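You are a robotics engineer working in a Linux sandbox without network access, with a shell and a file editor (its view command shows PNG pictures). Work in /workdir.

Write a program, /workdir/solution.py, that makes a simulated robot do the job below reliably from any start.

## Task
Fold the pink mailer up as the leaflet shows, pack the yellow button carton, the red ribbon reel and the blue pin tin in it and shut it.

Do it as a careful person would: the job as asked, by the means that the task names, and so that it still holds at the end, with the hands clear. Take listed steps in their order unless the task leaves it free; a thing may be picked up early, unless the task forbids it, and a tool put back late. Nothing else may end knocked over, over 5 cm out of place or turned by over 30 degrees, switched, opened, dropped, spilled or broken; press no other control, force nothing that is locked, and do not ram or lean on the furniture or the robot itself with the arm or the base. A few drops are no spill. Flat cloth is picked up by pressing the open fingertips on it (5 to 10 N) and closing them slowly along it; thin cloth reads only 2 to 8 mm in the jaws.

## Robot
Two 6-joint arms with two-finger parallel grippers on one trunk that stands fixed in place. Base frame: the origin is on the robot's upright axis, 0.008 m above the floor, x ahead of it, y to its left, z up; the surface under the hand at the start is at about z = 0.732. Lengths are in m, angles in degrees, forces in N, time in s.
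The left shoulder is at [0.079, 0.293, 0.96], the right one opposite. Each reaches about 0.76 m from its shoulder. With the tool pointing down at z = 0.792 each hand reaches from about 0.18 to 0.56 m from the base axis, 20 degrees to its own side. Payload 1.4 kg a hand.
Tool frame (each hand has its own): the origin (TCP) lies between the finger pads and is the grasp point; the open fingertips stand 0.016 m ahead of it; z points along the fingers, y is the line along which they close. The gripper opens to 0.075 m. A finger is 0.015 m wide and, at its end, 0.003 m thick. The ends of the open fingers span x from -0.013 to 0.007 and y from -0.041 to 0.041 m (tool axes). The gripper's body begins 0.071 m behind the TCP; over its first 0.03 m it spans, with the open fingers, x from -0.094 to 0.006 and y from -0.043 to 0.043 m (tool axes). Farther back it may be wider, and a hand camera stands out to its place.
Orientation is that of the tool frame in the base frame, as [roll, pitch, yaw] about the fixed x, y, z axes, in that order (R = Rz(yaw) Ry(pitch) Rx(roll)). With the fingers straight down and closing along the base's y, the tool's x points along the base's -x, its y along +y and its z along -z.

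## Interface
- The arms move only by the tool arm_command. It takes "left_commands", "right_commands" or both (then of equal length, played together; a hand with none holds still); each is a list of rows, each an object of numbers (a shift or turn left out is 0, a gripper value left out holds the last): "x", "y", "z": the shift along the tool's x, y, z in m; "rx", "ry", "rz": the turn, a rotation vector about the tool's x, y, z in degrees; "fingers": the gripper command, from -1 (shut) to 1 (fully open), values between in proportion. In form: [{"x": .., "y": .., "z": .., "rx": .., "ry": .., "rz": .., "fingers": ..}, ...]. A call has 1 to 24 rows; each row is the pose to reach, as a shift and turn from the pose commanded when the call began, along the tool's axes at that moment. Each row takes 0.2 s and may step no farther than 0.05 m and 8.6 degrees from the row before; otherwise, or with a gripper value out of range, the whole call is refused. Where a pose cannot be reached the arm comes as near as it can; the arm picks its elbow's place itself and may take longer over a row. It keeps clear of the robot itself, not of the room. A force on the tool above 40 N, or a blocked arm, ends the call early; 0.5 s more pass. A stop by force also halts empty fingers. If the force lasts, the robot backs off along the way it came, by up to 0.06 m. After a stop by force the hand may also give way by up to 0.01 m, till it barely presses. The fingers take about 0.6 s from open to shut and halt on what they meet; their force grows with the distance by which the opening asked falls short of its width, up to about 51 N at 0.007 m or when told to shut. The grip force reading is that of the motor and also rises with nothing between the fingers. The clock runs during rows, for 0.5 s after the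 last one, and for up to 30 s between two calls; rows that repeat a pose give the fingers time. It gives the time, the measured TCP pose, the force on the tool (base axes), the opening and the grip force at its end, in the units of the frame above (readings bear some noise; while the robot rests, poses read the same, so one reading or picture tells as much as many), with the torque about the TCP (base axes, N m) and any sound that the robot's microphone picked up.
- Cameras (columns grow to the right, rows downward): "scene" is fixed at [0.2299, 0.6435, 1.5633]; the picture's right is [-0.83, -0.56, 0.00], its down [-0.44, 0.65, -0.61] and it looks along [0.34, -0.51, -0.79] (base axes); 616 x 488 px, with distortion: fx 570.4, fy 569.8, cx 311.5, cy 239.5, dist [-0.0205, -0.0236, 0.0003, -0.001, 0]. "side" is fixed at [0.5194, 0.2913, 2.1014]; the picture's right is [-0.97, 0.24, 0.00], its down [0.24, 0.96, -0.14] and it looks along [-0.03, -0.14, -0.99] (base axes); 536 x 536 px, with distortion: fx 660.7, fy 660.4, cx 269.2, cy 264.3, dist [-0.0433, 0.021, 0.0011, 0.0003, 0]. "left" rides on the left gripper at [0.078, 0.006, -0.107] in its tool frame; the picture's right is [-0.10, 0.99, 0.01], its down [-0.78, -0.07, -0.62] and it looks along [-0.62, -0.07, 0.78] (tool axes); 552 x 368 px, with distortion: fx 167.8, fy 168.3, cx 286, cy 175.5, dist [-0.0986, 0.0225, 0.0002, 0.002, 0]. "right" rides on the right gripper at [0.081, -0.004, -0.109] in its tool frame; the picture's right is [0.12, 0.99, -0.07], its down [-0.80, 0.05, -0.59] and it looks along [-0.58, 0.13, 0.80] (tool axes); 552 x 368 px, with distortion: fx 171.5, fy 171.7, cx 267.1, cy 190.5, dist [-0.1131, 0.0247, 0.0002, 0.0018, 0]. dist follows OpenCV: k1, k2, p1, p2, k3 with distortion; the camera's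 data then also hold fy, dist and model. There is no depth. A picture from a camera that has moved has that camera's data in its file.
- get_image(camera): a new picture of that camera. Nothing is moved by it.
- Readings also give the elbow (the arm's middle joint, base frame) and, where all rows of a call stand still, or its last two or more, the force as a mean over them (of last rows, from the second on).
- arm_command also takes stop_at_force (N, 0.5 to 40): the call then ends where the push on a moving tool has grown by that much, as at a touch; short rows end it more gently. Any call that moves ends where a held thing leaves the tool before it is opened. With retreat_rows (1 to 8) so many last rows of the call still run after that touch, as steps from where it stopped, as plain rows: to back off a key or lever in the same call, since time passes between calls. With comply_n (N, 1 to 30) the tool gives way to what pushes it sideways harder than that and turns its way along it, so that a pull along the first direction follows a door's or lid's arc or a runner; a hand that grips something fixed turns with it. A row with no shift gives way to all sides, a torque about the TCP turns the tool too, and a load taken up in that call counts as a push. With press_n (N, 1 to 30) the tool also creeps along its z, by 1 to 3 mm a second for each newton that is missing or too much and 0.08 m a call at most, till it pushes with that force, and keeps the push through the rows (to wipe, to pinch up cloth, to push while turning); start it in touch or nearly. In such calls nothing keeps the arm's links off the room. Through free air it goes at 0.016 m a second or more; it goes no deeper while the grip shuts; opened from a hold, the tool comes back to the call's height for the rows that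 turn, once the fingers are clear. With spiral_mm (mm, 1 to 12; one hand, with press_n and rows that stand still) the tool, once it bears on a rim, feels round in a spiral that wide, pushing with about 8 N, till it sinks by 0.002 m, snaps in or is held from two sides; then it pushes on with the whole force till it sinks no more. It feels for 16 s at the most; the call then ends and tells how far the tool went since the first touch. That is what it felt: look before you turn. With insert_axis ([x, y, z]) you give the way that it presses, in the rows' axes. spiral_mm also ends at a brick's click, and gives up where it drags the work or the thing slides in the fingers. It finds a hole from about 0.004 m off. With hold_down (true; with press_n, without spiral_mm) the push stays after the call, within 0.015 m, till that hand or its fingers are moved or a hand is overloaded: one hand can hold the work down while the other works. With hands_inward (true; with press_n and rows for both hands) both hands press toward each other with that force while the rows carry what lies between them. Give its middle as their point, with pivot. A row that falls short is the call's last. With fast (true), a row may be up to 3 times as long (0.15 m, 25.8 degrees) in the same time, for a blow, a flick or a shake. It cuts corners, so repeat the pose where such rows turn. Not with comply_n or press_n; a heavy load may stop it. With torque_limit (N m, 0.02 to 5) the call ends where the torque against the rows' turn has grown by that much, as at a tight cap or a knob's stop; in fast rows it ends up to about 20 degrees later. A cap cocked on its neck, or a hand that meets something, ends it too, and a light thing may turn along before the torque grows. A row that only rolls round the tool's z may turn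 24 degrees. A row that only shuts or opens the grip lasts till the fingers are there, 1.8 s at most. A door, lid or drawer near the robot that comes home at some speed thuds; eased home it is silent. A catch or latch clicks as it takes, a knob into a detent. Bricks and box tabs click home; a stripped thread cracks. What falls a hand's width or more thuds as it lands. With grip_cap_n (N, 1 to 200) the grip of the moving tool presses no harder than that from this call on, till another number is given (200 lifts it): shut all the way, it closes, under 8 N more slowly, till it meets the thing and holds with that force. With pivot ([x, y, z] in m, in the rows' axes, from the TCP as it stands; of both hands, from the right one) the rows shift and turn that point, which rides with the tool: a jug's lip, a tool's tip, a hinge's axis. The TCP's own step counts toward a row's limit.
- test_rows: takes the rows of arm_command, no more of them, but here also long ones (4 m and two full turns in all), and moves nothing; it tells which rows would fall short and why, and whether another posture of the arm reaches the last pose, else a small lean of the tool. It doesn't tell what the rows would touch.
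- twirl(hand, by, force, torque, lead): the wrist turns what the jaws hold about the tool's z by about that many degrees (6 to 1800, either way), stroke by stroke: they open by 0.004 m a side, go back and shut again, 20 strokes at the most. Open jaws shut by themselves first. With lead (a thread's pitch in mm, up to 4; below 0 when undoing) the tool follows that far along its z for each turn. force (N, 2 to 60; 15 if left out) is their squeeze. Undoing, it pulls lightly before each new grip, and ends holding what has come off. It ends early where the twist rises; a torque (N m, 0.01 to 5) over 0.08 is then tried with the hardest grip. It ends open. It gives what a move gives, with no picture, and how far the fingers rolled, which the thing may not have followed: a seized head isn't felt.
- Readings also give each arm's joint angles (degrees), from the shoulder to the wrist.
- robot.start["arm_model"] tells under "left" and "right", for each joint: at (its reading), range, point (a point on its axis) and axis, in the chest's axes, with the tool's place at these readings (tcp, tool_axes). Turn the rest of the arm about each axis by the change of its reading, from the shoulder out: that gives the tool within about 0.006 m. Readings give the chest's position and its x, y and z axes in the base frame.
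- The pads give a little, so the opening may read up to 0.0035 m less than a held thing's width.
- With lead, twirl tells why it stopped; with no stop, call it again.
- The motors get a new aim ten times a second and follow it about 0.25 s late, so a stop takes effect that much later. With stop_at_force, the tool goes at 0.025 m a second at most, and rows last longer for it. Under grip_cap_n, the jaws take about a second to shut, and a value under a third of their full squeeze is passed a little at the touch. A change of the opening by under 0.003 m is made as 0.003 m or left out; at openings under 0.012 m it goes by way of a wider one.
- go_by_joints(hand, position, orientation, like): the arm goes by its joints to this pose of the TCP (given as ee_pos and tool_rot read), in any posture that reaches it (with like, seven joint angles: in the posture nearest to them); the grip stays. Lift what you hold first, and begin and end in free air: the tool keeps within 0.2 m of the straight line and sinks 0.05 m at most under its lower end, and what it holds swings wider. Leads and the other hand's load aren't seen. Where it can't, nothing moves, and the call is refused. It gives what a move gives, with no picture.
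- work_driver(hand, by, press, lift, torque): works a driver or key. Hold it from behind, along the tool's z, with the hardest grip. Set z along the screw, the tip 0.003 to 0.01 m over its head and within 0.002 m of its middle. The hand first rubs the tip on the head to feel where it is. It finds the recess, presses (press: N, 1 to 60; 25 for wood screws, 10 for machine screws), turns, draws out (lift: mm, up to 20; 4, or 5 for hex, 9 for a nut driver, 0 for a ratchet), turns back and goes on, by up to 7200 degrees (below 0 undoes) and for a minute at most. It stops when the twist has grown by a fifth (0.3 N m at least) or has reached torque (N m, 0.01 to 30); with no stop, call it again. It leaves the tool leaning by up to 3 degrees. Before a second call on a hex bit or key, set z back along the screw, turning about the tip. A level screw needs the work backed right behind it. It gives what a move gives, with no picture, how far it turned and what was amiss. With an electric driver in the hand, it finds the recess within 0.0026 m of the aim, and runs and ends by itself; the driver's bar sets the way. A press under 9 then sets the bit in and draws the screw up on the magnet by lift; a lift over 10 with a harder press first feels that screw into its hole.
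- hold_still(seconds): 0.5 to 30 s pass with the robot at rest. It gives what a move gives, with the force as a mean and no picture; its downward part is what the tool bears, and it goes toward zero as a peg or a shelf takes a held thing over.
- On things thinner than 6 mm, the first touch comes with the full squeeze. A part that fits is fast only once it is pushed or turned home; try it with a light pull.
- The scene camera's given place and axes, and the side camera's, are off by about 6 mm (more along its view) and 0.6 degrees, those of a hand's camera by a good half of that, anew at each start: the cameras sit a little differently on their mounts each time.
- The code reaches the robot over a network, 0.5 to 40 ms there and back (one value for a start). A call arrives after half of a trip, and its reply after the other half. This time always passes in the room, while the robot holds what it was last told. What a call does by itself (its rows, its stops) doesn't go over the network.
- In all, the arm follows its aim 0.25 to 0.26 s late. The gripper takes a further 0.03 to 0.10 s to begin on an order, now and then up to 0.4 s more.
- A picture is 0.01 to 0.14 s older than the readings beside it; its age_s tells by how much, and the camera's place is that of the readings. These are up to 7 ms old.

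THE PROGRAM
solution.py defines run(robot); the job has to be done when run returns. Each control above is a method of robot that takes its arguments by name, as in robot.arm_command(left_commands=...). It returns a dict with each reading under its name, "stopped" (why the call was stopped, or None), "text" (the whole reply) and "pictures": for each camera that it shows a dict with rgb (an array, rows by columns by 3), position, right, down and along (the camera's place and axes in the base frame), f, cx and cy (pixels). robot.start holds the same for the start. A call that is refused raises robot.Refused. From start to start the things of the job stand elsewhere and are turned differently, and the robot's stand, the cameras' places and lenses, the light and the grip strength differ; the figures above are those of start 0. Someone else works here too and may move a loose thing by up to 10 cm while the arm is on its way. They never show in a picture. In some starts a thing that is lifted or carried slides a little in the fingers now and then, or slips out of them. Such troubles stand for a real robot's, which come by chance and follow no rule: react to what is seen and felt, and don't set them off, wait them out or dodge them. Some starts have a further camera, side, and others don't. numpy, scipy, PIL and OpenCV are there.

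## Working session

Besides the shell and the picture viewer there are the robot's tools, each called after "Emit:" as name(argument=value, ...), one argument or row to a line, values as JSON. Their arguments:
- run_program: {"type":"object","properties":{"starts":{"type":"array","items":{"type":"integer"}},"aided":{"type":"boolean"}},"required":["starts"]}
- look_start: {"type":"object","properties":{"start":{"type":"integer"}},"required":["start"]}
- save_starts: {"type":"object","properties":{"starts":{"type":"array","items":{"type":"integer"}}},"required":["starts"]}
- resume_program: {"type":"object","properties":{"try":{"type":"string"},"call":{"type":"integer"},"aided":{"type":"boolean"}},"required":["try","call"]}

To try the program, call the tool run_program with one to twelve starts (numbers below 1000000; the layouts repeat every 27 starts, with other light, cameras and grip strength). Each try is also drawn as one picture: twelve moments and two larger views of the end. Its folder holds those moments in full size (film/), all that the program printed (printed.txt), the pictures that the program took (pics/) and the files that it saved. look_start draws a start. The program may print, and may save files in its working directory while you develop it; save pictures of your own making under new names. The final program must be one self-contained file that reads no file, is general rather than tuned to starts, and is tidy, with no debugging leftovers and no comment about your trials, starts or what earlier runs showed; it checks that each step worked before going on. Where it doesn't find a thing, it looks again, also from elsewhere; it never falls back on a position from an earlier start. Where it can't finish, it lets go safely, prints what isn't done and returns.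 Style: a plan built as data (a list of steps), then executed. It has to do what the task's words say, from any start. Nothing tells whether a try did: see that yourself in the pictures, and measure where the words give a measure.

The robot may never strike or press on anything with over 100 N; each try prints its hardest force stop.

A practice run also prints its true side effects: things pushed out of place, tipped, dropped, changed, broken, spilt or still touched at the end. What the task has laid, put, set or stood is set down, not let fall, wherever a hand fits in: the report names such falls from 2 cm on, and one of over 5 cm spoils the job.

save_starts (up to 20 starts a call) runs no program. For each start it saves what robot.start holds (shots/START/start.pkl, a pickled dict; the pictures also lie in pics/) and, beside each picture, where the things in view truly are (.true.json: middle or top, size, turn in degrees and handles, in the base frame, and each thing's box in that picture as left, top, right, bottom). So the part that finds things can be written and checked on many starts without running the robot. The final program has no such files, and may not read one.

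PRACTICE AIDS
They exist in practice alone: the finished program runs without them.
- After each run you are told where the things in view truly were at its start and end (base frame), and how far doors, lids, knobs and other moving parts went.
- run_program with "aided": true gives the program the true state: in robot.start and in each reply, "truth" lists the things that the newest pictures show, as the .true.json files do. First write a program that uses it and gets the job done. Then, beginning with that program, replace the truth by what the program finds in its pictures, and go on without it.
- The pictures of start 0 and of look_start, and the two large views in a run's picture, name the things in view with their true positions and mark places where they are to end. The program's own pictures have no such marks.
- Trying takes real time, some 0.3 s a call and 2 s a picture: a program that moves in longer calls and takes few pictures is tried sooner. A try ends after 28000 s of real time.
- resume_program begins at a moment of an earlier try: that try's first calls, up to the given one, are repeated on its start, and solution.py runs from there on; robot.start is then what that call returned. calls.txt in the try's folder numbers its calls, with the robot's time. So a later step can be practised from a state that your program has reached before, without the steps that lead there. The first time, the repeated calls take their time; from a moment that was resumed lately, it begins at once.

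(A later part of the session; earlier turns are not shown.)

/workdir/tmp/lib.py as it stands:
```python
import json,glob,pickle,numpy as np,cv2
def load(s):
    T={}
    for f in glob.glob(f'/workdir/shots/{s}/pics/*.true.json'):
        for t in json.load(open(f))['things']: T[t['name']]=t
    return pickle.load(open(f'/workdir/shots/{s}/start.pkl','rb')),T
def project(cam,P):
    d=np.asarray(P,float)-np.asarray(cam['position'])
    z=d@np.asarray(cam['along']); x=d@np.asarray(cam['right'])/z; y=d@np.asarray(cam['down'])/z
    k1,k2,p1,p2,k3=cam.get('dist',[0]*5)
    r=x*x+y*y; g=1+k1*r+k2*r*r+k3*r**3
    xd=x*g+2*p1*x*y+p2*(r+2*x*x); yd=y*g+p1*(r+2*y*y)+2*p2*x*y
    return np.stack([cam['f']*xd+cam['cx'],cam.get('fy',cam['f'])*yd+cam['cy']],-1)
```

```bash
cd /workdir && cat solution.py && cat dev/ops.py && cat dev/arm.py && cat dev/ex.py && cat show.sh
```

```text
import sys; sys.path[:0]=['/workdir/dev']
from ops import *
def run(robot):
    g=resume(robot,'069')
    front_wall(g)
    if g.ang.get('front',99)<75: return
    back_wall(g)
    ear(g,'left',1); ear(g,'left',-1); leave(g,'right'); hold(g,'left',SIDE_HOLD)
    ear(g,'right',1); ear(g,'right',-1); park(g,'right'); leave(g,'left'); g.look('ears')
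from ex import *
I=np.interp
OTHER={'left':'right','right':'left'}
def side(h): return (lambda w:w) if h=='left' else mir
def sc(d): return np.sin(np.radians(d)),np.cos(np.radians(d))
def hand(yaw,pitch,lean): return rot(Y,-pitch)@ori(yaw,0,-lean)
def go(g,h,ways,speed=50,spin=35,**k): return g.move(speed,spin,**k,**{h:side(h)(ways)})
def back_off(w,d): return w.but(-d*w.R[:,2],force=(0,0,0),torque=(0,0,0))
PARK=Way((0,190,130),hand(0,20,20))
def hold(g,h,w):
    g.fix(); M=side(h); g.swing(**{h:M(back_off(w,100))}); go(g,h,back_off(w,15),120); g.press(h,M(w),20); g.fix()
def leave(g,h):
    w=g.arm[h].way; g.move(120,**{h:[back_off(w,0),back_off(w,100)]}); park(g,h)
def park(g,h): g.swing(**{h:side(h)(PARK)})
def drag(g,x,y,yaw=0):
    def D(w,f=0): L=Way((0,125,w),hand(0,10,15),0,(0,0,-f)); return dict(left=L,right=mir(L))
    g.fix(); g.swing(**D(30)); g.move(**D(0)); g.move(**D(0,3)); g.origin[:2]=x,y; g.axes=rot(Z,yaw)
    for k in range(3):
        g.move(30,10,**D(0,3)); g.truth('drag'); l,r=(g.arm[h].tip()[0] for h in g.arm)
        g.origin[:2]+=[x,y]-(l+r)[:2]/2; g.axes=rot(Z,yaw-np.degrees(np.arctan2((r-l)[0],(l-r)[1])))@g.axes
    g.fix(); g.move(**D(0,3)); g.move(**D(0)); g.move(**D(40)); g.truth('up'); g.fix()
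def prise(g,h,hinge,out,R0,width,top=42,wide=75,inset=6,force=24,grip=16):
    """pivot finger inside the hinge, the other outside the free edge"""
    ax=np.cross(out,Z); hinge=np.array(hinge,float); a=g.arm[h]; g.fix()
    P=lambda w,t,gap=wide,f=0,m=0:rear(hinge-inset*out+w*Z,rot(ax,t)@R0,gap,out,-f*Z,m*ax)
    g.swing(**{h:P(45,-2)}); g.move(**{h:P(20,-2)}); g.creep(h,P(0,-2)); a.push*=0
    g.move(keep=True,**{h:[P(0,-2,wide,force*k,-.3*k) for k in(.2,.55,1)]})
    g.move(keep=True,grip=grip,**{h:P(0,-2,width+4,force,-.3).but(gap=width-8)})
    g.move(200,50,keep=True,**{h:[P(1+t/25,t,width+4-t/15,force-t/8,.3).but(gap=width-8) for t in np.arange(9.5,top,9.5)]}); g.truth('prise')
    if a.width>width-6: g.wait(2)
    g.move(60,35,**{h:[P(2,top*.55,width,force*.4).but(gap=width-8),P(2,top*.55,wide,3),P(25,top*.55),P(50,0)]}); g.truth('rel')
def sweep(g,h,ways,tag='',**k):
    ok=g.follow(h,side(h)(ways),**k); g.truth(f'{tag} {"" if ok else "JAM"}{g.arm[h].effort.round()}'); return ok
def front_wall(g):
    P=lambda u,w,gap=50,f=(0,0,0):rear((u,25,w),hand(-90,20,30),gap,X,f)
    def A(r,th,fr=0,fn=0,deep=0):
        N=rot(Y,th); p=-59*X+N@(-r,0,-1)+deep*np.array([.34,0,-.94]); return P(p[0],p[2],40,N@(fr,0,fn))
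    hold(g,'left',Way((30,15,1),hand(0,0,35))); g.swing(right=mir(P(-130,50))); go(g,'right',[P(-130,20),P(-128,4)])
    sweep(g,'right',[A(62,t,2,2.5,13) for t in(22,34,46,58,70)],70) and sweep(g,'right',[A(48,t,0,4) for t in(85,100,115,130)],130) and sweep(g,'right',[A(48,142,0,5)],142,tol=2.5)
    g.wait(5); go(g,'right',[A(48,t) for t in(130,110,90)]+[P(-75,46),P(-80,90)],70); g.truth('rel'); park(g,'right'); leave(g,'left')
SIDE_HOLD=Way((0,128,1),hand(0,10,38))
def back_wall(g):
    W=lambda th,r,v=58,f=0,n=0:Way(on('back',dict(back=th),(59+r,v,n+I(th,(20,90),(-25,-3)))),hand(0,I(th,(20,100),(25,0)),42),0,f*rot(Y,-th)@Z)
    hold(g,'right',SIDE_HOLD); g.swing(left=W(20,196,110,0,70))
    go(g,'left',[W(20,196,100,0,15),W(20,196,85),W(20,196)]+[W(t,206-t/3,58,1.2) for t in range(30,91,10)],80)
    go(g,'left',[W(102,165,58,1.5),W(115,120,58,2),W(122,80,50,3)],60)
    sweep(g,'left',[W(128,52,30,4),W(141,50,30,5)],141,tol=2.5); g.wait(5)
    go(g,'left',[W(128,55,30),W(118,90,50),W(108,150),W(95,175),W(76,175),W(70,190,190)],80); g.look('rel'); park(g,'left')
def ear_way(s,e,f=0):
    """left ear of the front (s=-1) or back (s=1) wall"""
    sn,cs=sc(e); d=np.array([-s*sn,cs,0]); n=np.array([-s*cs,-sn,0])
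    pitch=I(e,(0,70,150),(-8,4,22) if s>0 else (12,4,-6))
    return Way(np.array([61*s,90,I(e,(0,90),(14,18))])+42*d-3.5*n,hand(I(e,(0,120),(55,70)),pitch,30),0,f*n)
def ear(g,h,s,top=150):
    g.fix(); w=ear_way(s,0).but((s*20,0,0)); g.swing(**{h:side(h)(Way((0,175,60),hand(55,10,30)))})
    go(g,h,[w.but((-s*30,36,25)),w.but((0,30,5)),w],90)
    sweep(g,h,[ear_way(s,e,1.2) for e in(0,20,40)],'ear40',limit=8) and sweep(g,h,[ear_way(s,e,1) for e in(60,80,100)],100,limit=8) and sweep(g,h,[ear_way(s,e,1) for e in(120,138,top)],top,limit=8,tol=3)
    g.wait(5)
    go(g,h,[ear_way(s,e) for e in(135,115,95,80)]+[ear_way(s,80).but((-5,60,40))],70); g.look('rel')
def flap_way(alpha,bend,f=0):
    D=lambda a:np.array([0,*sc(a)[::-1]]); phi=alpha+bend
    C=np.array([-5,93.3,0])+63.1*D(alpha)+6.6*D(alpha+bend/2); R=hand(0,20,I(phi,(60,130,200,250),(40,25,15,0)))
    edge=C+60*D(phi)+22*R[:,2]*(0,1,1)-9*D(180-40); face=C+40*D(phi)-I(phi,(150,220),(4.5,1.5))*D(phi+90); k=I(phi,(50,80),(0,1)); p=edge+k*(face-edge); p[2]=max(p[2],3)
    return rear(p,R,I(phi,(110,170),(0,72)) if phi<190 else 95-p[1]+I(phi,(190,230),(14,0)),Y,f*D(phi+90))
def flap(g,h):
    n='LR'[h=='right']; s=1-2*(h=='right')
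    for k in range(4):
        prise(g,h,(-5,s*156.4,0),s*Y,side(h)(Way(X,hand(0,20,0))).R,66.3,42,75,1.5); g.look()
        if g.ang.get('top'+n,99)+g.ang.get('inner'+n,99)>10: break
    w=flap_way(0,15); go(g,h,w.but((0,30,50)),80); hold(g,OTHER[h],Way((-8,35,1),hand(0,20,25)))
    go(g,h,[w.but((0,22,0)),w]); g.truth('under')
    for ab in(((8,22),(20,28),(35,32)),((50,36),(65,40),(80,43),(90,48)),((90,65),(90,80),(90,95)),((90,110),(90,125),(90,140)),((90,155),(90,170))):
        go(g,h,[flap_way(*x,1.5) for x in ab],grip=45); g.snap(str(ab[-1][1]),(OTHER[h],))
    w=flap_way(90,180); go(g,h,w.but(gap=0)); g.snap('pinch',(OTHER[h],)); g.log(g.last['text'][-300:])
    go(g,h,[w.but(gap=40),back_off(w,80).but(gap=40)],80); g.look('rel'); park(g,h); leave(g,OTHER[h])
import numpy as np, cv2
from scipy.spatial.transform import Rotation as Rot
from kin import rot, Rm, rpy
from model import *
X,Y,Z=np.eye(3)
JOINTS=[0,1,3,4,5,6]
TIP=np.array([0,0,0.016])
FRICTION=np.array([.48,.48,.5,1.05,1.05,.78]); LOADED=np.array([0,.135,.13,.22,.1,0]); DROOP=np.array([0,.033,.027,.06,.2,0]); MASS=np.array([1.3,.9,.46,.36,.6])
RUN_UP=np.array([.4,.4,.4,.8,.8,.8])
LAG=np.array([0,0,0,0.8,0.6,0.6])
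def rv(w): 
    n=np.linalg.norm(w); return rot(w,n) if n>1e-9 else np.eye(3)
def turn(R): return Rot.from_matrix(R).as_rotvec(degrees=True)
# offsets 0:6, play 6:12, shift 12:15, tilt 15:18, links 18:23, lateral 23:25, warp 25:34, sag 34:37, mount 37:43
PRIOR=np.r_[[0]*6,-.2,-.06,-.05,-.08,-.16,-.05,0,0,0,0,-.7,0,[0]*5,0,0,[0]*9,0,0,0,[0]*6].astype(float)
SPREAD=np.r_[1,1,1,3,3,3,[.05]*6,10,10,10,.5,.5,1,6,2,2,2,2,2,2,[1]*9,.1,.1,.3,3,3,4,.4,.4,.4].astype(float)
class Arm:
    def __init__(s,start,side):
        m=start['arm_model'][side]; s.side=side
        C=np.array(start['chest axes']).T; c=np.array(start['chest position'])
        s.at=np.array(m['at'])[JOINTS]; s.rng=np.array(m['range'])[JOINTS]
        s.pt=np.array(m['point'])[JOINTS]@C.T+c; s.ax=np.array(m['axis'])[JOINTS]@C.T
        s.ax/=np.linalg.norm(s.ax,axis=1)[:,None]
        s.K=np.array([np.cross(np.eye(3),a) for a in s.ax]); s.K2=s.K@s.K
        s.tcp=C@m['tcp']+c; s.R0=Rm(start[side+'_tool_rot'])
        s.cal=PRIOR.copy(); s.cal[15:18]=0
        s.sent=(np.array(start[side+'_ee_pos']),s.R0); s.goal=s.at.copy(); s.push=np.zeros(6); s.bias=np.zeros(6); s.q=s.at.copy(); s.gap=75
    def chain(s,q):
        t=np.radians(q-s.at)[:,None,None]; Q=np.eye(3)+np.sin(t)*s.K+(1-np.cos(t))*s.K2
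        R=np.eye(3);t=np.zeros(3);pts=np.empty((6,3));axs=np.empty((6,3))
        for i in range(6):
            pts[i]=R@s.pt[i]+t; axs[i]=R@s.ax[i]; R=R@Q[i]; t=pts[i]-R@s.pt[i]
        return R@s.tcp+t,R@s.R0,pts,axs
    def true(s,q,drive=0,cal=None):
        c=s.cal if cal is None else cal
        p,R,pts,axs=s.chain(q+c[:6]+c[6:12]*drive)
        d=np.diff(pts,axis=0); d/=np.linalg.norm(d,axis=1)[:,None]
        p=p+1e-3*(c[18:23]@d+c[23:25]@axs[[1,4]]+10*(p-[.38,.1,.82])@c[25:34].reshape(3,3))
        T=rv(c[15:18]); mid=np.array([.38,.1,.82])
        return T@(p-mid)+mid+1e-3*c[12:15],T@R,pts,axs
    def solve(s,p,R,q=None,fk=None,n=30):
        q=np.array(s.goal if q is None else q,float); fk=fk or s.true
        for _ in range(n):
            pp,RR,pts,axs=fk(q)
            e=np.r_[p-pp,0.2*np.radians(turn(R@RR.T))]
            if e@e<1e-8: break
            J=np.r_[np.cross(axs,pp-pts).T,0.2*axs.T]
            d=np.degrees(np.linalg.solve(J.T@J+1e-4*np.eye(6),J.T@e)); d*=min(1,25/np.abs(d).max())
            q=np.clip(q+d,s.rng[:,0]+2,s.rng[:,1]-2)
        return q,np.linalg.norm(e)
    def lead(s,q,push):
        p,R,pts,axs=s.chain(q); com=np.r_[(pts[1:5]+pts[2:6])/2,[pts[5]+.04*R[:,2]]]
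        t=np.array([9.81*MASS[max(j-1,0):]@np.cross(Z,com[max(j-1,0):]-pts[j])@axs[j] for j in range(6)])
        return push*(FRICTION+LOADED*abs(t)-s.cal[6:12])-DROOP*t
    def tip(s):
        p,R=s.true(s.q,s.push)[:2]; return p+R@TIP,R
    def aim(s):
        p,R=s.true(s.goal)[:2]; return p+R@TIP,R
STIFFNESS=np.radians([80,80,80,10,10,10.])
class Way:
    def __init__(s,p,R,gap=0,force=(0,0,0),torque=(0,0,0)): s.torque=np.array(torque,float); s.p=np.array(p,float); s.R=R; s.gap=gap; s.force=np.array(force,float)
    def but(s,shift=0,**k): return Way(**{**s.__dict__,'p':s.p+shift,**k})
class Rig:
    def __init__(s,robot):
        s.robot=robot; s.arm={h:Arm(robot.start,h) for h in('left','right')}; s.take(robot.start); s.origin=np.zeros(3); s.axes=np.eye(3)
        for a in s.arm.values(): a.load=np.zeros(6); a.step=0*a.load
    def take(s,o):
        s.last=o
        for h,a in s.arm.items():
            a.read=(np.array(o[h+'_ee_pos']),Rm(o[h+'_tool_rot'])); a.q=np.array(o[h+'_joint angles'])[JOINTS]
            a.force=np.array(o[h+'_wrist_force']); a.width=o[h+'_grip_width']*1000
    def play(s,tracks,**kw):
        """tracks: hand -> list of (joint angles, gap, extra angles that bear the load)"""
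        n=max(map(len,tracks.values()))
        for k in range(0,n,24):
            cmds={}
            for h,tr in tracks.items():
                a=s.arm[h]; p0,R0=a.sent; rows=[]
                for i in range(k,min(n,k+24)):
                    q,a.gap,a.load=tr[min(i,len(tr)-1)]
                    a.push=np.clip(a.push+(q-a.goal)/0.15,-1,1); a.goal=q
                    nxt=tr[i+1][0]-q if i+1<min(len(tr),k+24) else 0*q
                    p,R=a.chain(np.clip(q+a.load+a.lead(q,a.push)+LAG*nxt,a.rng[:,0]+.5,a.rng[:,1]-.5))[:2]; a.sent=(p,R)
                    rows.append(dict(zip(('x','y','z','rx','ry','rz','fingers'),np.r_[R0.T@(p-p0),turn(R0.T@R),np.clip(a.gap/37.5-1,-1,1)].tolist())))
                cmds[h+'_commands']=rows
            o=s.robot.arm_command(**cmds,fast=True,**kw); s.take(o)
            extra={k:v for k,v in o.items() if k not in s.robot.start and 'allow a turn' not in k and 'mean force' not in k and k!='stops so far'}
            if extra: s.log('EXTRA',extra)
            if o['stopped']:
                s.log('STOPPED',o['stopped'])
                for h in tracks:
                    a=s.arm[h]; a.sent=a.read; a.goal=a.q.copy(); a.push*=0; a.load=0*a.load; a.bias*=0
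                return False
        return True
    def world(s,w): return s.origin+s.axes@w.p/1000,s.axes@w.R
    def tip(s,h): return (s.arm[h].tip()[0]-s.origin)@s.axes*1000
    def track(s,h,ways,speed=50,spin=35):
        a=s.arm[h]; p0,R0=a.aim(); g0=a.gap; l0=a.load; q=a.goal; tr=[]
        for w in ways:
            p,R=s.world(w); t=turn(R@R0.T); qs=[]
            n=int(max(np.linalg.norm(p-p0)*1000/speed,np.linalg.norm(t)/spin,abs(w.gap-g0)/100)/0.2+0.999) or 1
            for f in np.arange(1,n+1)/n:
                Rt=rv(t*f)@R0; q,e=a.solve(p0+f*(p-p0)-Rt@TIP,Rt,q); qs.append((q,f))
                if e>0.01: raise RuntimeError(f'UNREACHABLE {h} {e} {q.round()}')
            pts,axs=a.chain(q)[2:]; l=(np.cross(axs,p-pts)@(s.axes@w.force)+axs@(s.axes@w.torque))/STIFFNESS+a.bias
            tr+=[(q,g0+f*(w.gap-g0),l0+f*(l-l0)) for q,f in qs]; p0,R0,g0,l0=p,R,w.gap,l
        a.way=w; return tr
    def move(s,speed=50,spin=35,keep=False,grip=None,**hands):
        for h in hands: s.arm[h].bias=s.arm[h].bias*keep
        return s.play({h:s.track(h,w if isinstance(w,list) else [w],speed,spin) for h,w in hands.items()},**({'grip_cap_n':grip} if grip else {}))
    def settle(s,h,ignore=None,tol=1.5,tries=3,limit=6):
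        """nudge the joints until the fingertip is where it was sent"""
        a=s.arm[h]
        for _ in range(tries):
            p,R=a.aim(); e=p-a.tip()[0]; n=np.zeros(3) if ignore is None else s.axes@ignore
            if np.linalg.norm(e-n*(e@n))*1000<tol: return True
            d=a.solve(p-n*(e@n)-R@TIP,R)[0]-a.q-a.cal[6:12]*a.push; d[abs(d)<.12]=0
            bias=np.clip(a.bias+d,-limit*np.array([.3,.3,.3,1.3,1,.6]),limit*np.array([.3,.3,.3,1.3,1,.6])); a.push=np.clip(a.push+d/.15,-1,1)
            load=a.load+bias-a.bias; a.bias=bias; s.play({h:[(a.goal,a.gap,load)]})
        return False
    def creep(s,h,w,part=.35):
        '''come to a pose with every joint running one way, and take out the lag that shows on the way'''
        a=s.arm[h]; p,R=s.world(w); end,e=a.solve(p-R@TIP,R); d=end-a.goal; a.way=w
        if e>0.01: raise RuntimeError(f'UNREACHABLE creep {h} {e} {end.round()}')
        short=lambda f,k:end-np.sign(d)*np.maximum(abs(d)*f,k*RUN_UP)
        s.play({h:[(q,w.gap,0*d) for q in np.r_[np.linspace(a.goal,short(1,2.5),3)[1:],np.linspace(short(1,2.5),short(part,1),6)[1:]]]})
        a.bias=a.goal-a.q-a.cal[6:12]*a.push
        s.play({h:[(q,w.gap,a.bias*f) for q,f in zip(np.linspace(a.goal,end,5)[1:],(.25,.5,.75,1))]})
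    def follow(s,h,ways,limit=12,tol=5,speed=60,grip=None):
        '''go from pose to pose against a load, leaning in by as much as the tip lags; False where that takes over limit newtons'''
        a=s.arm[h]
        for w in ways:
            for _ in range(4):
                s.move(speed,keep=True,grip=grip,**{h:w}); lag=a.goal-a.q-a.cal[6:12]*a.push; p=a.tip()[0]; pts,axs=a.chain(a.q)[2:]
                J=np.c_[np.cross(axs,p-pts),.05*axs]; a.effort=np.linalg.lstsq(J/STIFFNESS[:,None],a.load+lag,rcond=.02)[0][:3]@s.axes
                if np.linalg.norm(a.effort)>limit: return False
                a.bias=a.bias+.6*lag
                if np.linalg.norm(a.aim()[0]-p)*1000<tol: break
        return True
    def press(s,h,w,force):
        s.move(**{h:[w]+[w.but(force=-force*f*Z) for f in(.3,.65,1)]}); a=s.arm[h]; a.push*=0; s.play({h:[(a.goal,a.gap,a.load)]})
    def swing_track(s,h,w):
        a=s.arm[h]; p,R=s.world(w); q,e=min((a.solve(p-R@TIP,R,np.r_[a.at[:5],r],n=50) for r in (0,-90,90)),key=lambda r:r[1])
        if e>0.01: raise RuntimeError(f'UNREACHABLE swing {h} {e} {q.round()}')
        n=int(np.max(np.abs(q-a.goal)/[6,6,6,7,7,9]))+2; a.bias=0*a.bias; a.way=w
        return [(a.goal+(q-a.goal)*t,a.gap+(w.gap-a.gap)*t,a.load*(1-t)) for t in (1-np.cos(np.pi*np.arange(1,n+1)/n))/2]
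    def swing(s,**hands): return s.play({h:s.swing_track(h,w) for h,w in hands.items()})
    def wait(s,t): s.take(s.robot.hold_still(seconds=t))
    def log(s,*a): print(*a,file=open('log.txt','a'))
def calibrate(a,obs):
    """obs: (q, drive, camera R and p in the tool, seen R, seen p, weight)"""
    def res(c):
        r=[(c-PRIOR)/SPREAD]
        for q,drive,Rc,pc,Rs,ps,W in obs:
            p,R=a.true(q,drive,c)[:2]
            r.append(W@np.r_[np.radians(turn(R@rv(c[40:43])@Rc@Rs.T)),p+R@(pc+1e-3*c[37:40])-ps])
        return np.concatenate(r)
    c=a.cal.copy()
    for _ in range(3):
        r=res(c); J=np.stack([(res(c+1e-3*e)-r)/1e-3 for e in np.eye(len(c))],1); c-=np.linalg.lstsq(J,r,rcond=None)[0]
    a.cal=c; return np.sqrt(np.mean(res(c)**2))
import pickle, glob, os
from arm import *
import geo
from geo import on, flat_hand, ori
np.set_printoptions(precision=1,suppress=True,linewidth=220)
SHORT={'front wall':'front','back wall':'back','lid':'lid','tuck flap':'tuck'}
for w,c in(('left','L'),('right','R')):
    SHORT.update({f'{w} front ear':'fear'+c,f'{w} back ear':'bear'+c,f'{w} outer wall':'outer'+c,f'{w} wall top':'top'+c,f'{w} inner wall':'inner'+c,f'{w} lid wing':'wing'+c})
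class Ex(Rig):
    def setup(s,cal):
        for h,c in pickle.load(open(cal,'rb')).items(): s.arm[h].cal=c
        s.ang={}; s.told={}; s.moved=[]; s.truth(); s.fix()
    def fix(s): s.truth(None); s.origin=s.c.copy(); s.axes=s.M.copy()
    def truth(s,tag='',o=None):
        o=o or s.last
        for t in o.get('truth',[]):
            n=t['name'].replace('pink mailer ','')
            if n=='pink mailer': s.c=np.array(t['centre']); s.yaw=t['yaw']+90; s.tilt=t['tilt']; s.M=rot(Z,s.yaw)
            elif 'now' in t: s.ang[SHORT.get(n,n)]=t['now']
        if tag is None: return
        f=lambda v:','.join(f'{x:.0f}' for x in v); new={k:v for k,v in s.ang.items() if abs(v-s.told.get(k,0))>1.5}; s.told.update(new)
        s.log(tag,f"@{s.last['clock']:.1f} c",f((s.c-s.origin)@s.axes*1000),f([s.yaw,s.tilt]),' '.join(f'{k}={v:.0f}' for k,v in sorted(new.items())),'|',*[f"{h[0]} {f(s.tip(h))} e{f((a.tip()[0]-a.aim()[0])@s.axes*1000)} F{f(a.force@s.M)} g{a.width:.0f}" for h,a in s.arm.items() if h in s.moved])
    def play(s,tracks,**kw):
        s.moved=list(tracks); r=Rig.play(s,tracks,**kw); s.save()
        if (not r and 'stop_at_force' not in kw) or any('out of reach' in k for k in s.last): s.truth('ABORT'); raise RuntimeError('abort')
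        return r
    def save(s): pickle.dump({k:v for k,v in s.__dict__.items() if k!='robot'},open('states.pkl','ab'))
    def look(s,tag=''):
        for c in('scene','side','left','right'): s.truth(tag if c=='right' else None,s.robot.get_image(camera=c))
    def snap(s,tag='',cams=('scene',)):
        for c in cams: o=s.robot.get_image(camera=c); s.truth(tag if c==cams[-1] else None,o); s.n=getattr(s,'n',0)+1; cv2.imwrite(f's{s.n:03d}_{tag}_{c}.png',o['pictures'][c]['rgb'][...,::-1])
def resume(robot,run):
    f=open(glob.glob(f'/workdir/runs/{run}*/states.pkl')[0],'rb'); S=[]
    while True:
        try: S.append(pickle.load(f))
        except EOFError: break
    g=Ex.__new__(Ex); g.__dict__=[d for d in S if d['last']['clock']<=robot.start['clock']+.3][-1]; g.robot=robot
    g.log('resumed',g.last['clock'],robot.start['clock']); g.take(robot.start); g.truth(); return g
def rear(p,R,gap,push,force=(0,0,0),torque=0):
    """pose whose rear finger (seen along push) has its tip at p"""
    d=np.sign(R[:,1]@push)*R[:,1]*gap/2; return Way(np.array(p,float)+d,R,gap,force,np.cross(force,d)/1000+torque)
def unit(v): v=np.array(v,float); return v/np.linalg.norm(v)
def fork(d,y):
    """hand whose wrist lies along d from the tip and whose +y is nearest to y"""
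    z=-unit(d); y=unit(y-(y@z)*z); return np.stack([np.cross(y,z),y,z],1)
FLIP=np.diag([1.,-1,1])
def mir(w): return [mir(x) for x in w] if isinstance(w,list) else Way(FLIP@w.p,FLIP@w.R@FLIP,w.gap,FLIP@w.force,-FLIP@w.torque)
#!/bin/bash
cd /workdir; d=${3:-$(./last.sh)}; echo $d; python3 - $d <<'P' | cut -c1-${2:-190} | uniq | tail -${1:-40}
import sys,re
C=[(float(l.split()[1]),l.split()[0]) for l in open(sys.argv[1]+'/calls.txt') if l[0].isdigit()]
for l in open(sys.argv[1]+'/log.txt'): print(re.sub(r'@([\d.]+)',lambda m:'#'+min(C,key=lambda c:abs(c[0]-float(m[1])))[1],l.rstrip()))
P
ls $d/s0*.png >/dev/null 2>&1 && python3 tmp/mont.py tmp/a.png 2 520 $d/s0*.png; date +%H:%M
```

```bash
cd /workdir && cat dev/model.py dev/geo.py dev/kin.py tmp/dry.py; cat runs/069_start7/solution.py
```

```text
import numpy as np, cv2
from scipy.spatial.transform import Rotation as Rot
from kin import rot
HALF=0.0015
def mirror(pts): return [(u,-v) for u,v in pts]
def symmetric(pts): return pts+mirror(pts)[::-1]
# name: parent, hinge point, hinge axis, outline in mm (open at the hinge)
def die_cut():
    P={'base':(None,(0,0),(1,0),symmetric([(-59,93.3),(59,93.3)])),
       'front':('base',(-59,0),(0,1),symmetric([(-59,90),(-121.3,90),(-121.3,10.5),(-113.8,7.5),(-110.6,1)])),
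       'back':('base',(59,0),(0,-1),symmetric([(59,90),(122.2,90)])),
       'lid':('back',(122.2,0),(0,-1),symmetric([(122.2,82),(236.8,82)])),
       'tuck':('lid',(236.8,0),(0,-1),symmetric([(236.8,77),(273,76.6),(282.5,73.3),(289.8,66.5),(293.2,57)]))}
    for n,s in(('L',1),('R',-1)):
        f=(lambda p:p) if s>0 else mirror
        P['fear'+n]=('front',(0,90*s),(s,0),f([(-62.5,90),(-62.5,139.5),(-66,143),(-103.6,143),(-117.7,118),(-119.3,90)]))
        P['bear'+n]=('back',(0,90*s),(s,0),f([(62.5,90),(62.5,139.5),(66,143),(104.5,143),(118.5,118),(120.3,90)]))
        P['outer'+n]=('base',(0,93.3*s),(s,0),f([(-60.5,93.3),(-60.5,156.4),(60.5,156.4),(60.5,93.3)]))
        P['top'+n]=('outer'+n,(0,156.4*s),(s,0),f([(-56,156.4),(-56,163),(56,163),(56,156.4)]))
        P['inner'+n]=('top'+n,(0,163*s),(s,0),f([(-56,163),(-53.4,222.7),(53.4,222.7),(56,163)]))
        P['wing'+n]=('lid',(0,82*s),(s,0),f([(125,82),(127,92),(133.5,103.3),(147,118),(172.6,134.6),(211.6,134.6),(229.8,82)]))
    return {k:(p,np.array([*h,0])/1e3,np.array([*a,0.]),np.c_[np.array(o)/1e3,np.zeros(len(o))]) for k,(p,h,a,o) in P.items()}
PANELS=die_cut()
def panel_frames(angles):
    F={}
    for k,(par,h,a,_) in PANELS.items():
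        if par is None: F[k]=(np.eye(3),np.zeros(3)); continue
        R,t=F[par]; Q=rot(a,angles.get(k,0.)); F[k]=(R@Q,t+R@(h-Q@h))
    return F
def inside(poly,pts):
    x,y=pts[...,0,None],pts[...,1,None]; a=poly[:,:2]; b=np.roll(a,-1,0)
    with np.errstate(divide='ignore',invalid='ignore'):
        c=((a[:,1]>y)!=(b[:,1]>y))&(x<(b[:,0]-a[:,0])*(y-a[:,1])/(b[:,1]-a[:,1])+a[:,0])
    return c.sum(-1)%2==1
def edge_samples(step=0.004):
    out=[]
    for k,(_,_,_,o) in PANELS.items():
        for a,b in zip(o,np.roll(o,-1,0)):
            L=np.linalg.norm(b-a)
            if L<0.005: continue
            n=np.cross(b-a,[0,0,1])/L
            if inside(o,(a+b)/2+n*5e-4): n=-n
            m=max(1,int(L/step))
            for t in (np.arange(m)+.5)/m:
                p=a+t*(b-a); free=not any(inside(q[3],p+n*0.001) for q in PANELS.values())
                slit=free and any(inside(q[3],p+n*0.006) for q in PANELS.values())
                tab=k.startswith('inner') and abs(n[1])>.9 and 0.015<abs(p[0])<0.045
                if not tab: out.append((k,p,n,free,slit))
    return [np.array(c) for c in zip(*out)]
def project(cam,P):
    d=np.asarray(P,float)-cam['position']
    z=d@cam['along']; zz=np.maximum(z,1e-3); x=d@cam['right']/zz; y=d@cam['down']/zz
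    k1,k2,p1,p2,k3=cam.get('dist',[0]*5)
    r=np.minimum(x*x+y*y,9); g=1+k1*r+k2*r*r+k3*r**3
    xd=x*g+2*p1*x*y+p2*(r+2*x*x); yd=y*g+p1*(r+2*y*y)+2*p2*x*y
    q=np.stack([cam['f']*xd+cam['cx'],cam.get('fy',cam['f'])*yd+cam['cy']],-1)
    return np.where(((z>0.01)&(r<9))[...,None],q,-1e3)
def moved(cam,R,p):
    c=dict(cam); c['position']=p; c['right'],c['down'],c['along']=R.T; return c
def camR(cam):
    return Rot.from_matrix(np.stack([cam['right'],cam['down'],cam['along']],1)).as_matrix()
def sample(img,q):
    q=np.asarray(q,np.float32); s=q.shape[:-1]; q=q.reshape(-1,s[-1],2)
    return cv2.remap(img,q[...,0],q[...,1],cv2.INTER_LINEAR,borderMode=cv2.BORDER_REPLICATE).reshape(s+img.shape[2:])
import sys,pickle; sys.path[:0]=['/workdir/dev','/workdir/tmp']
from arm import *
DOWN=Rm([180,0,180])
def ori(yaw=0,pu=0,pv=0): return rot(X,pv)@rot(Y,-pu)@rot(Z,yaw)@DOWN
def on(panel,angles,tip,R=None):
    Q,t=panel_frames(angles)[panel]; p=Q@np.array(tip,float)+t*1000
    return p if R is None else (p,Q@R)
def flat_hand(deg,cam=1):
    """hand lying in the sheet, pointing at deg from +u; cam=1: camera to the left of that"""
    d=rot(Z,deg)@X; x=cam*np.cross(Z,d); return np.stack([x,np.cross(d,x),d],1)
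def cloud(gap):
    """mm, from the tip, tool axes"""
    P=[];L=[]
    for s in(-1,1):
        for b in np.linspace(0,87,16):
            for t in np.linspace(0,1,5):
                for y in(0,2.5+(min(b,50)*.3)*(1-.7*t)): P.append((3+b*.04-t*(6+b*.7),s*(gap/2+y),-b)); L.append('f+' if s>0 else 'f-')
    for x in np.linspace(-94,6,9):
        for y in np.linspace(-43,43,8):
            for z in(-87,-102,-117): P.append((x,y,z)); L.append('body')
    for z in np.linspace(-117,-215,9):
        for t in np.arange(12)*np.pi/6: P.append((-44+31*np.cos(t),31*np.sin(t),z)); L.append('motor')
    for x in np.linspace(-10,85,10): P.append((x,0,-138)); L.append('stalk')
    for d in np.r_[np.eye(3),-np.eye(3)]*16: P.append(np.array([88,0,-134])+d); L.append('cam')
    return np.array(P,float),np.array(L)
def clear(p,R,gap,ang,lim=6):
    P,L=cloud(gap); P=P@R.T+p; out={}
    for k,(Q,t) in panel_frames(ang).items():
        q=(P-t*1000)@Q; o=PANELS[k][3][:,:2]*1000; a=o; b=np.roll(o,-1,0)-a
        s=np.clip(((q[:,None,:2]-a)*b).sum(-1)/(b*b).sum(-1),0,1); e=np.linalg.norm(q[:,None,:2]-a-s[...,None]*b,axis=-1).min(1)
        d=np.hypot(np.where(inside(o,q),0,e),q[:,2])-1.5
        for l in set(L[d<lim]): out[f'{l}>{k}']=round(d[L==l].min())
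    for l in('body','motor','cam'):
        z=P[L==l,2].min()
        if z<40: out[l+' z']=round(z)
    return out
_L={}
def layouts():
    if not _L:
        from lib import load
        for s in range(27):
            st,T=load(s); m=T['pink mailer']; _L[s]=(np.array(m['centre']),m['yaw']+90)
        _L['arms']={h:Arm(st,h) for h in('left','right')}
    return _L
def ik(h,c,yaw,p,R,q=None):
    a=layouts()['arms'][h]; M=rot(Z,yaw); R=M@R; p=c+M@p/1000
    if q is not None: return a.solve(p-R@TIP,R,q)
    return min((a.solve(p-R@TIP,R,np.r_[a.at[:5],r],n=50) for r in(0,-90,90)),key=lambda r:r[1])
def reach(h,poses,yaws=(0,15),xs=(.32,.36,.40,.44,.47),ys=(.04,.12,.2,.26)):
    for y in ys:
        row=[]
        for yaw in yaws:
            for x in xs:
                q=None; worst=(0,0,''); low=1
                for i,(p,R) in enumerate(poses):
                    q,e=ik(h,np.array([x,y,.74]),yaw,p,R,q); a=layouts()['arms'][h]
                    lim=''.join(str(j+1) for j in range(6) if min(q[j]-a.rng[j,0],a.rng[j,1]-q[j])<2.1)
                    worst=max(worst,(e,i,lim)); low=min(low,a.chain(q)[2][3:5,0].min())
                row.append('%9s'%(('ok' if low>.18 else 'x%.2f'%low) if worst[0]<.002 else '%d@%d:%s'%(worst[0]*1000,*worst[1:])))
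            row.append('|')
        print('y',y,*row)
import numpy as np
from scipy.spatial.transform import Rotation as Rot
def Rm(rpy): return Rot.from_euler('xyz',rpy,degrees=True).as_matrix()
def rpy(R): return Rot.from_matrix(R).as_euler('xyz',degrees=True).tolist()
def rot(axis,deg):
    a=np.asarray(axis,float); a=a/np.linalg.norm(a); t=np.radians(deg)
    K=np.array([[0,-a[2],a[1]],[a[2],0,-a[0]],[-a[1],a[0],0]])
    return np.eye(3)+np.sin(t)*K+(1-np.cos(t))*K@K
class Kin:
    def __init__(s,start,side):
        m=start['arm_model'][side]; ix=[0,1,3,4,5,6]
        C=np.array(start['chest axes']).T; c=np.array(start['chest position'])
        s.at=np.array(m['at'])[ix]; s.rng=np.array(m['range'])[ix]
        s.pt=np.array(m['point'])[ix]@C.T+c; s.ax=np.array(m['axis'])[ix]@C.T
        s.tcp=C@m['tcp']+c; s.R=Rm(start[side+'_tool_rot'])
    def fk(s,q,full=False):
        R=np.eye(3);t=np.zeros(3);pts=[];axs=[]
        for i in range(6):
            pts.append(R@s.pt[i]+t);axs.append(R@s.ax[i])
            Q=rot(s.ax[i],q[i]-s.at[i]); t=t+R@(s.pt[i]-Q@s.pt[i]); R=R@Q
        p=R@s.tcp+t
        if full: return p,R@s.R,np.array(pts),np.array(axs)
        return p,R@s.R
    def ik(s,p,R,q=None,n=40):
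        q=np.array(s.at if q is None else q,float)
        for _ in range(n):
            pp,RR,pts,axs=s.fk(q,True)
            e=np.r_[p-pp,0.2*Rot.from_matrix(R@RR.T).as_rotvec()]
            if np.linalg.norm(e)<2e-4: break
            J=np.r_[np.cross(axs,pp-pts).T,0.2*axs.T]
            d=np.degrees(np.linalg.solve(J.T@J+1e-4*np.eye(6),J.T@e)); d*=min(1,25/np.abs(d).max())
            q=np.clip(q+d,s.rng[:,0],s.rng[:,1])
        return q,np.linalg.norm(e)
import sys,os,pickle,runpy; sys.path[:0]=['/workdir/dev','/workdir/tmp']
import ex,arm,numpy as np
from lib import load
os.chdir('/tmp')
class Rb:
    start=pickle.load(open('/workdir/runs/005_start7/out.pkl','rb'))[0]
if len(sys.argv)>1: Rb.start['clock']=float(open(f'/workdir/runs/{sys.argv[1]}_start7/calls.txt').read().split('\n')[int(sys.argv[2])-1].split()[1])
def play(s,tracks,**kw):
    for h,tr in tracks.items():
        a=s.arm[h]
        for q,_,l in tr:
            m=np.minimum(q+l-a.rng[:,0],a.rng[:,1]-q-l); x=a.chain(q)[2][3:5]
            if m.min()<2.5 or (x[:,0]<.19).any(): print('near limit',h,q.round(),x[:,0].round(2),a.way.p.round()); break
        a.goal,a.gap,a.load=tr[-1]; a.q=a.goal.copy(); a.width=max(a.gap,2.4)
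    return True
ex.Ex.play=play; ex.Ex.look=ex.Ex.snap=ex.Ex.wait=ex.Ex.log=ex.Ex.settle=lambda *a,**k:None
class D(dict):
    def get(s,k,d=None): return d
ex.Ex.ang=property(lambda s:D(s.__dict__.get("ang",{})),lambda s,v:None)
if len(sys.argv)>1: ex.Ex.truth=ex.Ex.take=lambda *a,**k:None
try: runpy.run_path('/workdir/solution.py')['run'](Rb()); print('dry ok')
except RuntimeError as e:
    import traceback; print(e,[f.lineno for f in traceback.extract_tb(e.__traceback__) if 'solution' in f.filename])
import sys; sys.path[:0]=['/workdir/dev']
from ops import *
def run(robot):
    g=Ex(robot); g.setup('/workdir/tmp/cal7.pkl')
    drag(g,.38,.06); park(g,'right')
    for k in range(4):
        prise(g,'left',(59,100,0),X,hand(-90,0,-5),61,50,70,grip=18)
        if g.ang.get('back',99)>12: break
    else: return
    for k in range(4):
        prise(g,'left',(-59,50,0),-X,hand(-90,0,8),62.3,40)
        if g.ang.get('front',99)>12: break
    else: return
    front_wall(g); back_wall(g)
    ear(g,'left',1); ear(g,'left',-1); leave(g,'right'); hold(g,'left',SIDE_HOLD)
    ear(g,'right',1); ear(g,'right',-1); park(g,'right'); leave(g,'left'); g.look('ears')
```

Emit:
resume_program(
  try="069_start7",
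  call=44,
  aided=true,
)

```text
start 7: the program ran to its end; ended at 258 s after 150 calls; force stops 0; side effects: none; picture: runs/070_start7/film.png
truly, at the start (base frame, m): pink mailer middle [0.348, 0.094, 0.741], turned -79.0 degrees; yellow button carton middle [0.457, -0.227, 0.757], turned 136.0 degrees; pink mailer inside top [0.352, 0.095, 0.742], turned -79.0 degrees; red ribbon reel middle [0.307, -0.225, 0.758], turned 7.0 degrees; blue pin tin middle [0.376, -0.238, 0.756], turned 52.0 degrees; pink mailer front wall middle [0.259, 0.077, 0.741], turned to 0.0 degrees (shut 90.0, open 0.0); pink mailer right front ear middle [0.283, -0.037, 0.741], turned to -0.0 degrees (shut 90.0, open 0.0); notions board middle [0.373, -0.232, 0.744], turned -87.0 degrees; pink mailer right outer wall middle [0.372, -0.028, 0.741], turned to -0.0 degrees (shut 90.0, open 0.0); pink mailer right wall top middle [0.379, -0.063, 0.741], turned to 0.0 degrees (shut 90.0, open 0.0); pink mailer right inner wall middle [0.385, -0.096, 0.741], turned to 0.0 degrees (shut 90.0, open 0.0); pink mailer left front ear middle [0.237, 0.191, 0.741], turned to -0.0 degrees (shut 90.0, open 0.0); pink mailer back wall middle [0.437, 0.112, 0.741], turned to -0.0 degrees (shut 90.0, open 0.0); pink mailer left outer wall middle [0.323, 0.217, 0.741], turned to -0.0 degrees (shut 90.0, open 0.0); pink mailer right back ear middle [0.458, -0.002, 0.741], turned to 0.0 degrees (shut 90.0, open 0.0); pink mailer left wall top middle [0.316, 0.251, 0.741], turned to 0.0 degrees (shut 90.0, open 0.0)
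truly, at the end (base frame, m): pink mailer middle [0.365, 0.055, 0.741], turned -83.0 degrees; yellow button carton middle [0.457, -0.227, 0.757], turned 136.0 degrees; pink mailer inside top [0.369, 0.055, 0.743], turned -83.0 degrees; red ribbon reel middle [0.307, -0.225, 0.758], turned 7.0 degrees; blue pin tin middle [0.376, -0.238, 0.756], turned 52.0 degrees; pink mailer right inner wall middle [0.387, -0.138, 0.741], turned to -0.0 degrees (shut 90.0, open 0.0); pink mailer right lid wing middle [0.478, -0.038, 0.854], turned to -0.0 degrees (shut 90.0, open 0.0); pink mailer left inner wall middle [0.343, 0.248, 0.741], turned to -0.0 degrees (shut 90.0, open 0.0); pink mailer left lid wing middle [0.453, 0.171, 0.854], turned to -0.0 degrees (shut 90.0, open 0.0); pink mailer right wall top middle [0.383, -0.104, 0.741], turned to 0.6 degrees (shut 90.0, open 0.0); pink mailer left wall top middle [0.347, 0.214, 0.741], turned to 0.3 degrees (shut 90.0, open 0.0); pink mailer right front ear middle [0.334, -0.04, 0.777], turned to 87.6 degrees (shut 90.0, open 0.0); pink mailer right back ear middle [0.421, -0.032, 0.779], turned to 84.0 degrees (shut 90.0, open 0.0); pink mailer left front ear middle [0.313, 0.14, 0.777], turned to 88.9 degrees (shut 90.0, open 0.0); pink mailer left back ear middle [0.399, 0.151, 0.779], turned to 86.2 degrees (shut 90.0, open 0.0); pink mailer right outer wall middle [0.379, -0.069, 0.741], turned to 0.0 degrees (shut 90.0, open 0.0)
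truly, parts that move: pink mailer front wall turns from 90 (shut) to 0 (open) degrees: 0 at the start, 0 to 139 on the way, 75.1 at the end; pink mailer right front ear turns from 90 (shut) to 0 (open) degrees: -0 at the start, -8.7 to 150.2 on the way, 87.6 at the end; pink mailer right outer wall turns from 90 (shut) to 0 (open) degrees: -0 at the start, -0 to 2.3 on the way, 0 at the end; pink mailer right wall top turns from 90 (shut) to 0 (open) degrees: 0 at the start, 0 to 0.7 on the way, 0.6 at the end; pink mailer right inner wall turns from 90 (shut) to 0 (open) degrees: 0 at the start, 0 to 0 on the way, -0 at the end; pink mailer left front ear turns from 90 (shut) to 0 (open) degrees: -0 at the start, -8.7 to 151.6 on the way, 88.9 at the end; pink mailer back wall turns from 90 (shut) to 0 (open) degrees: -0 at the start, -0 to 144.4 on the way, 69.1 at the end; pink mailer left outer wall turns from 90 (shut) to 0 (open) degrees: -0 at the start, -0 to 1.8 on the way, -0 at the end
```

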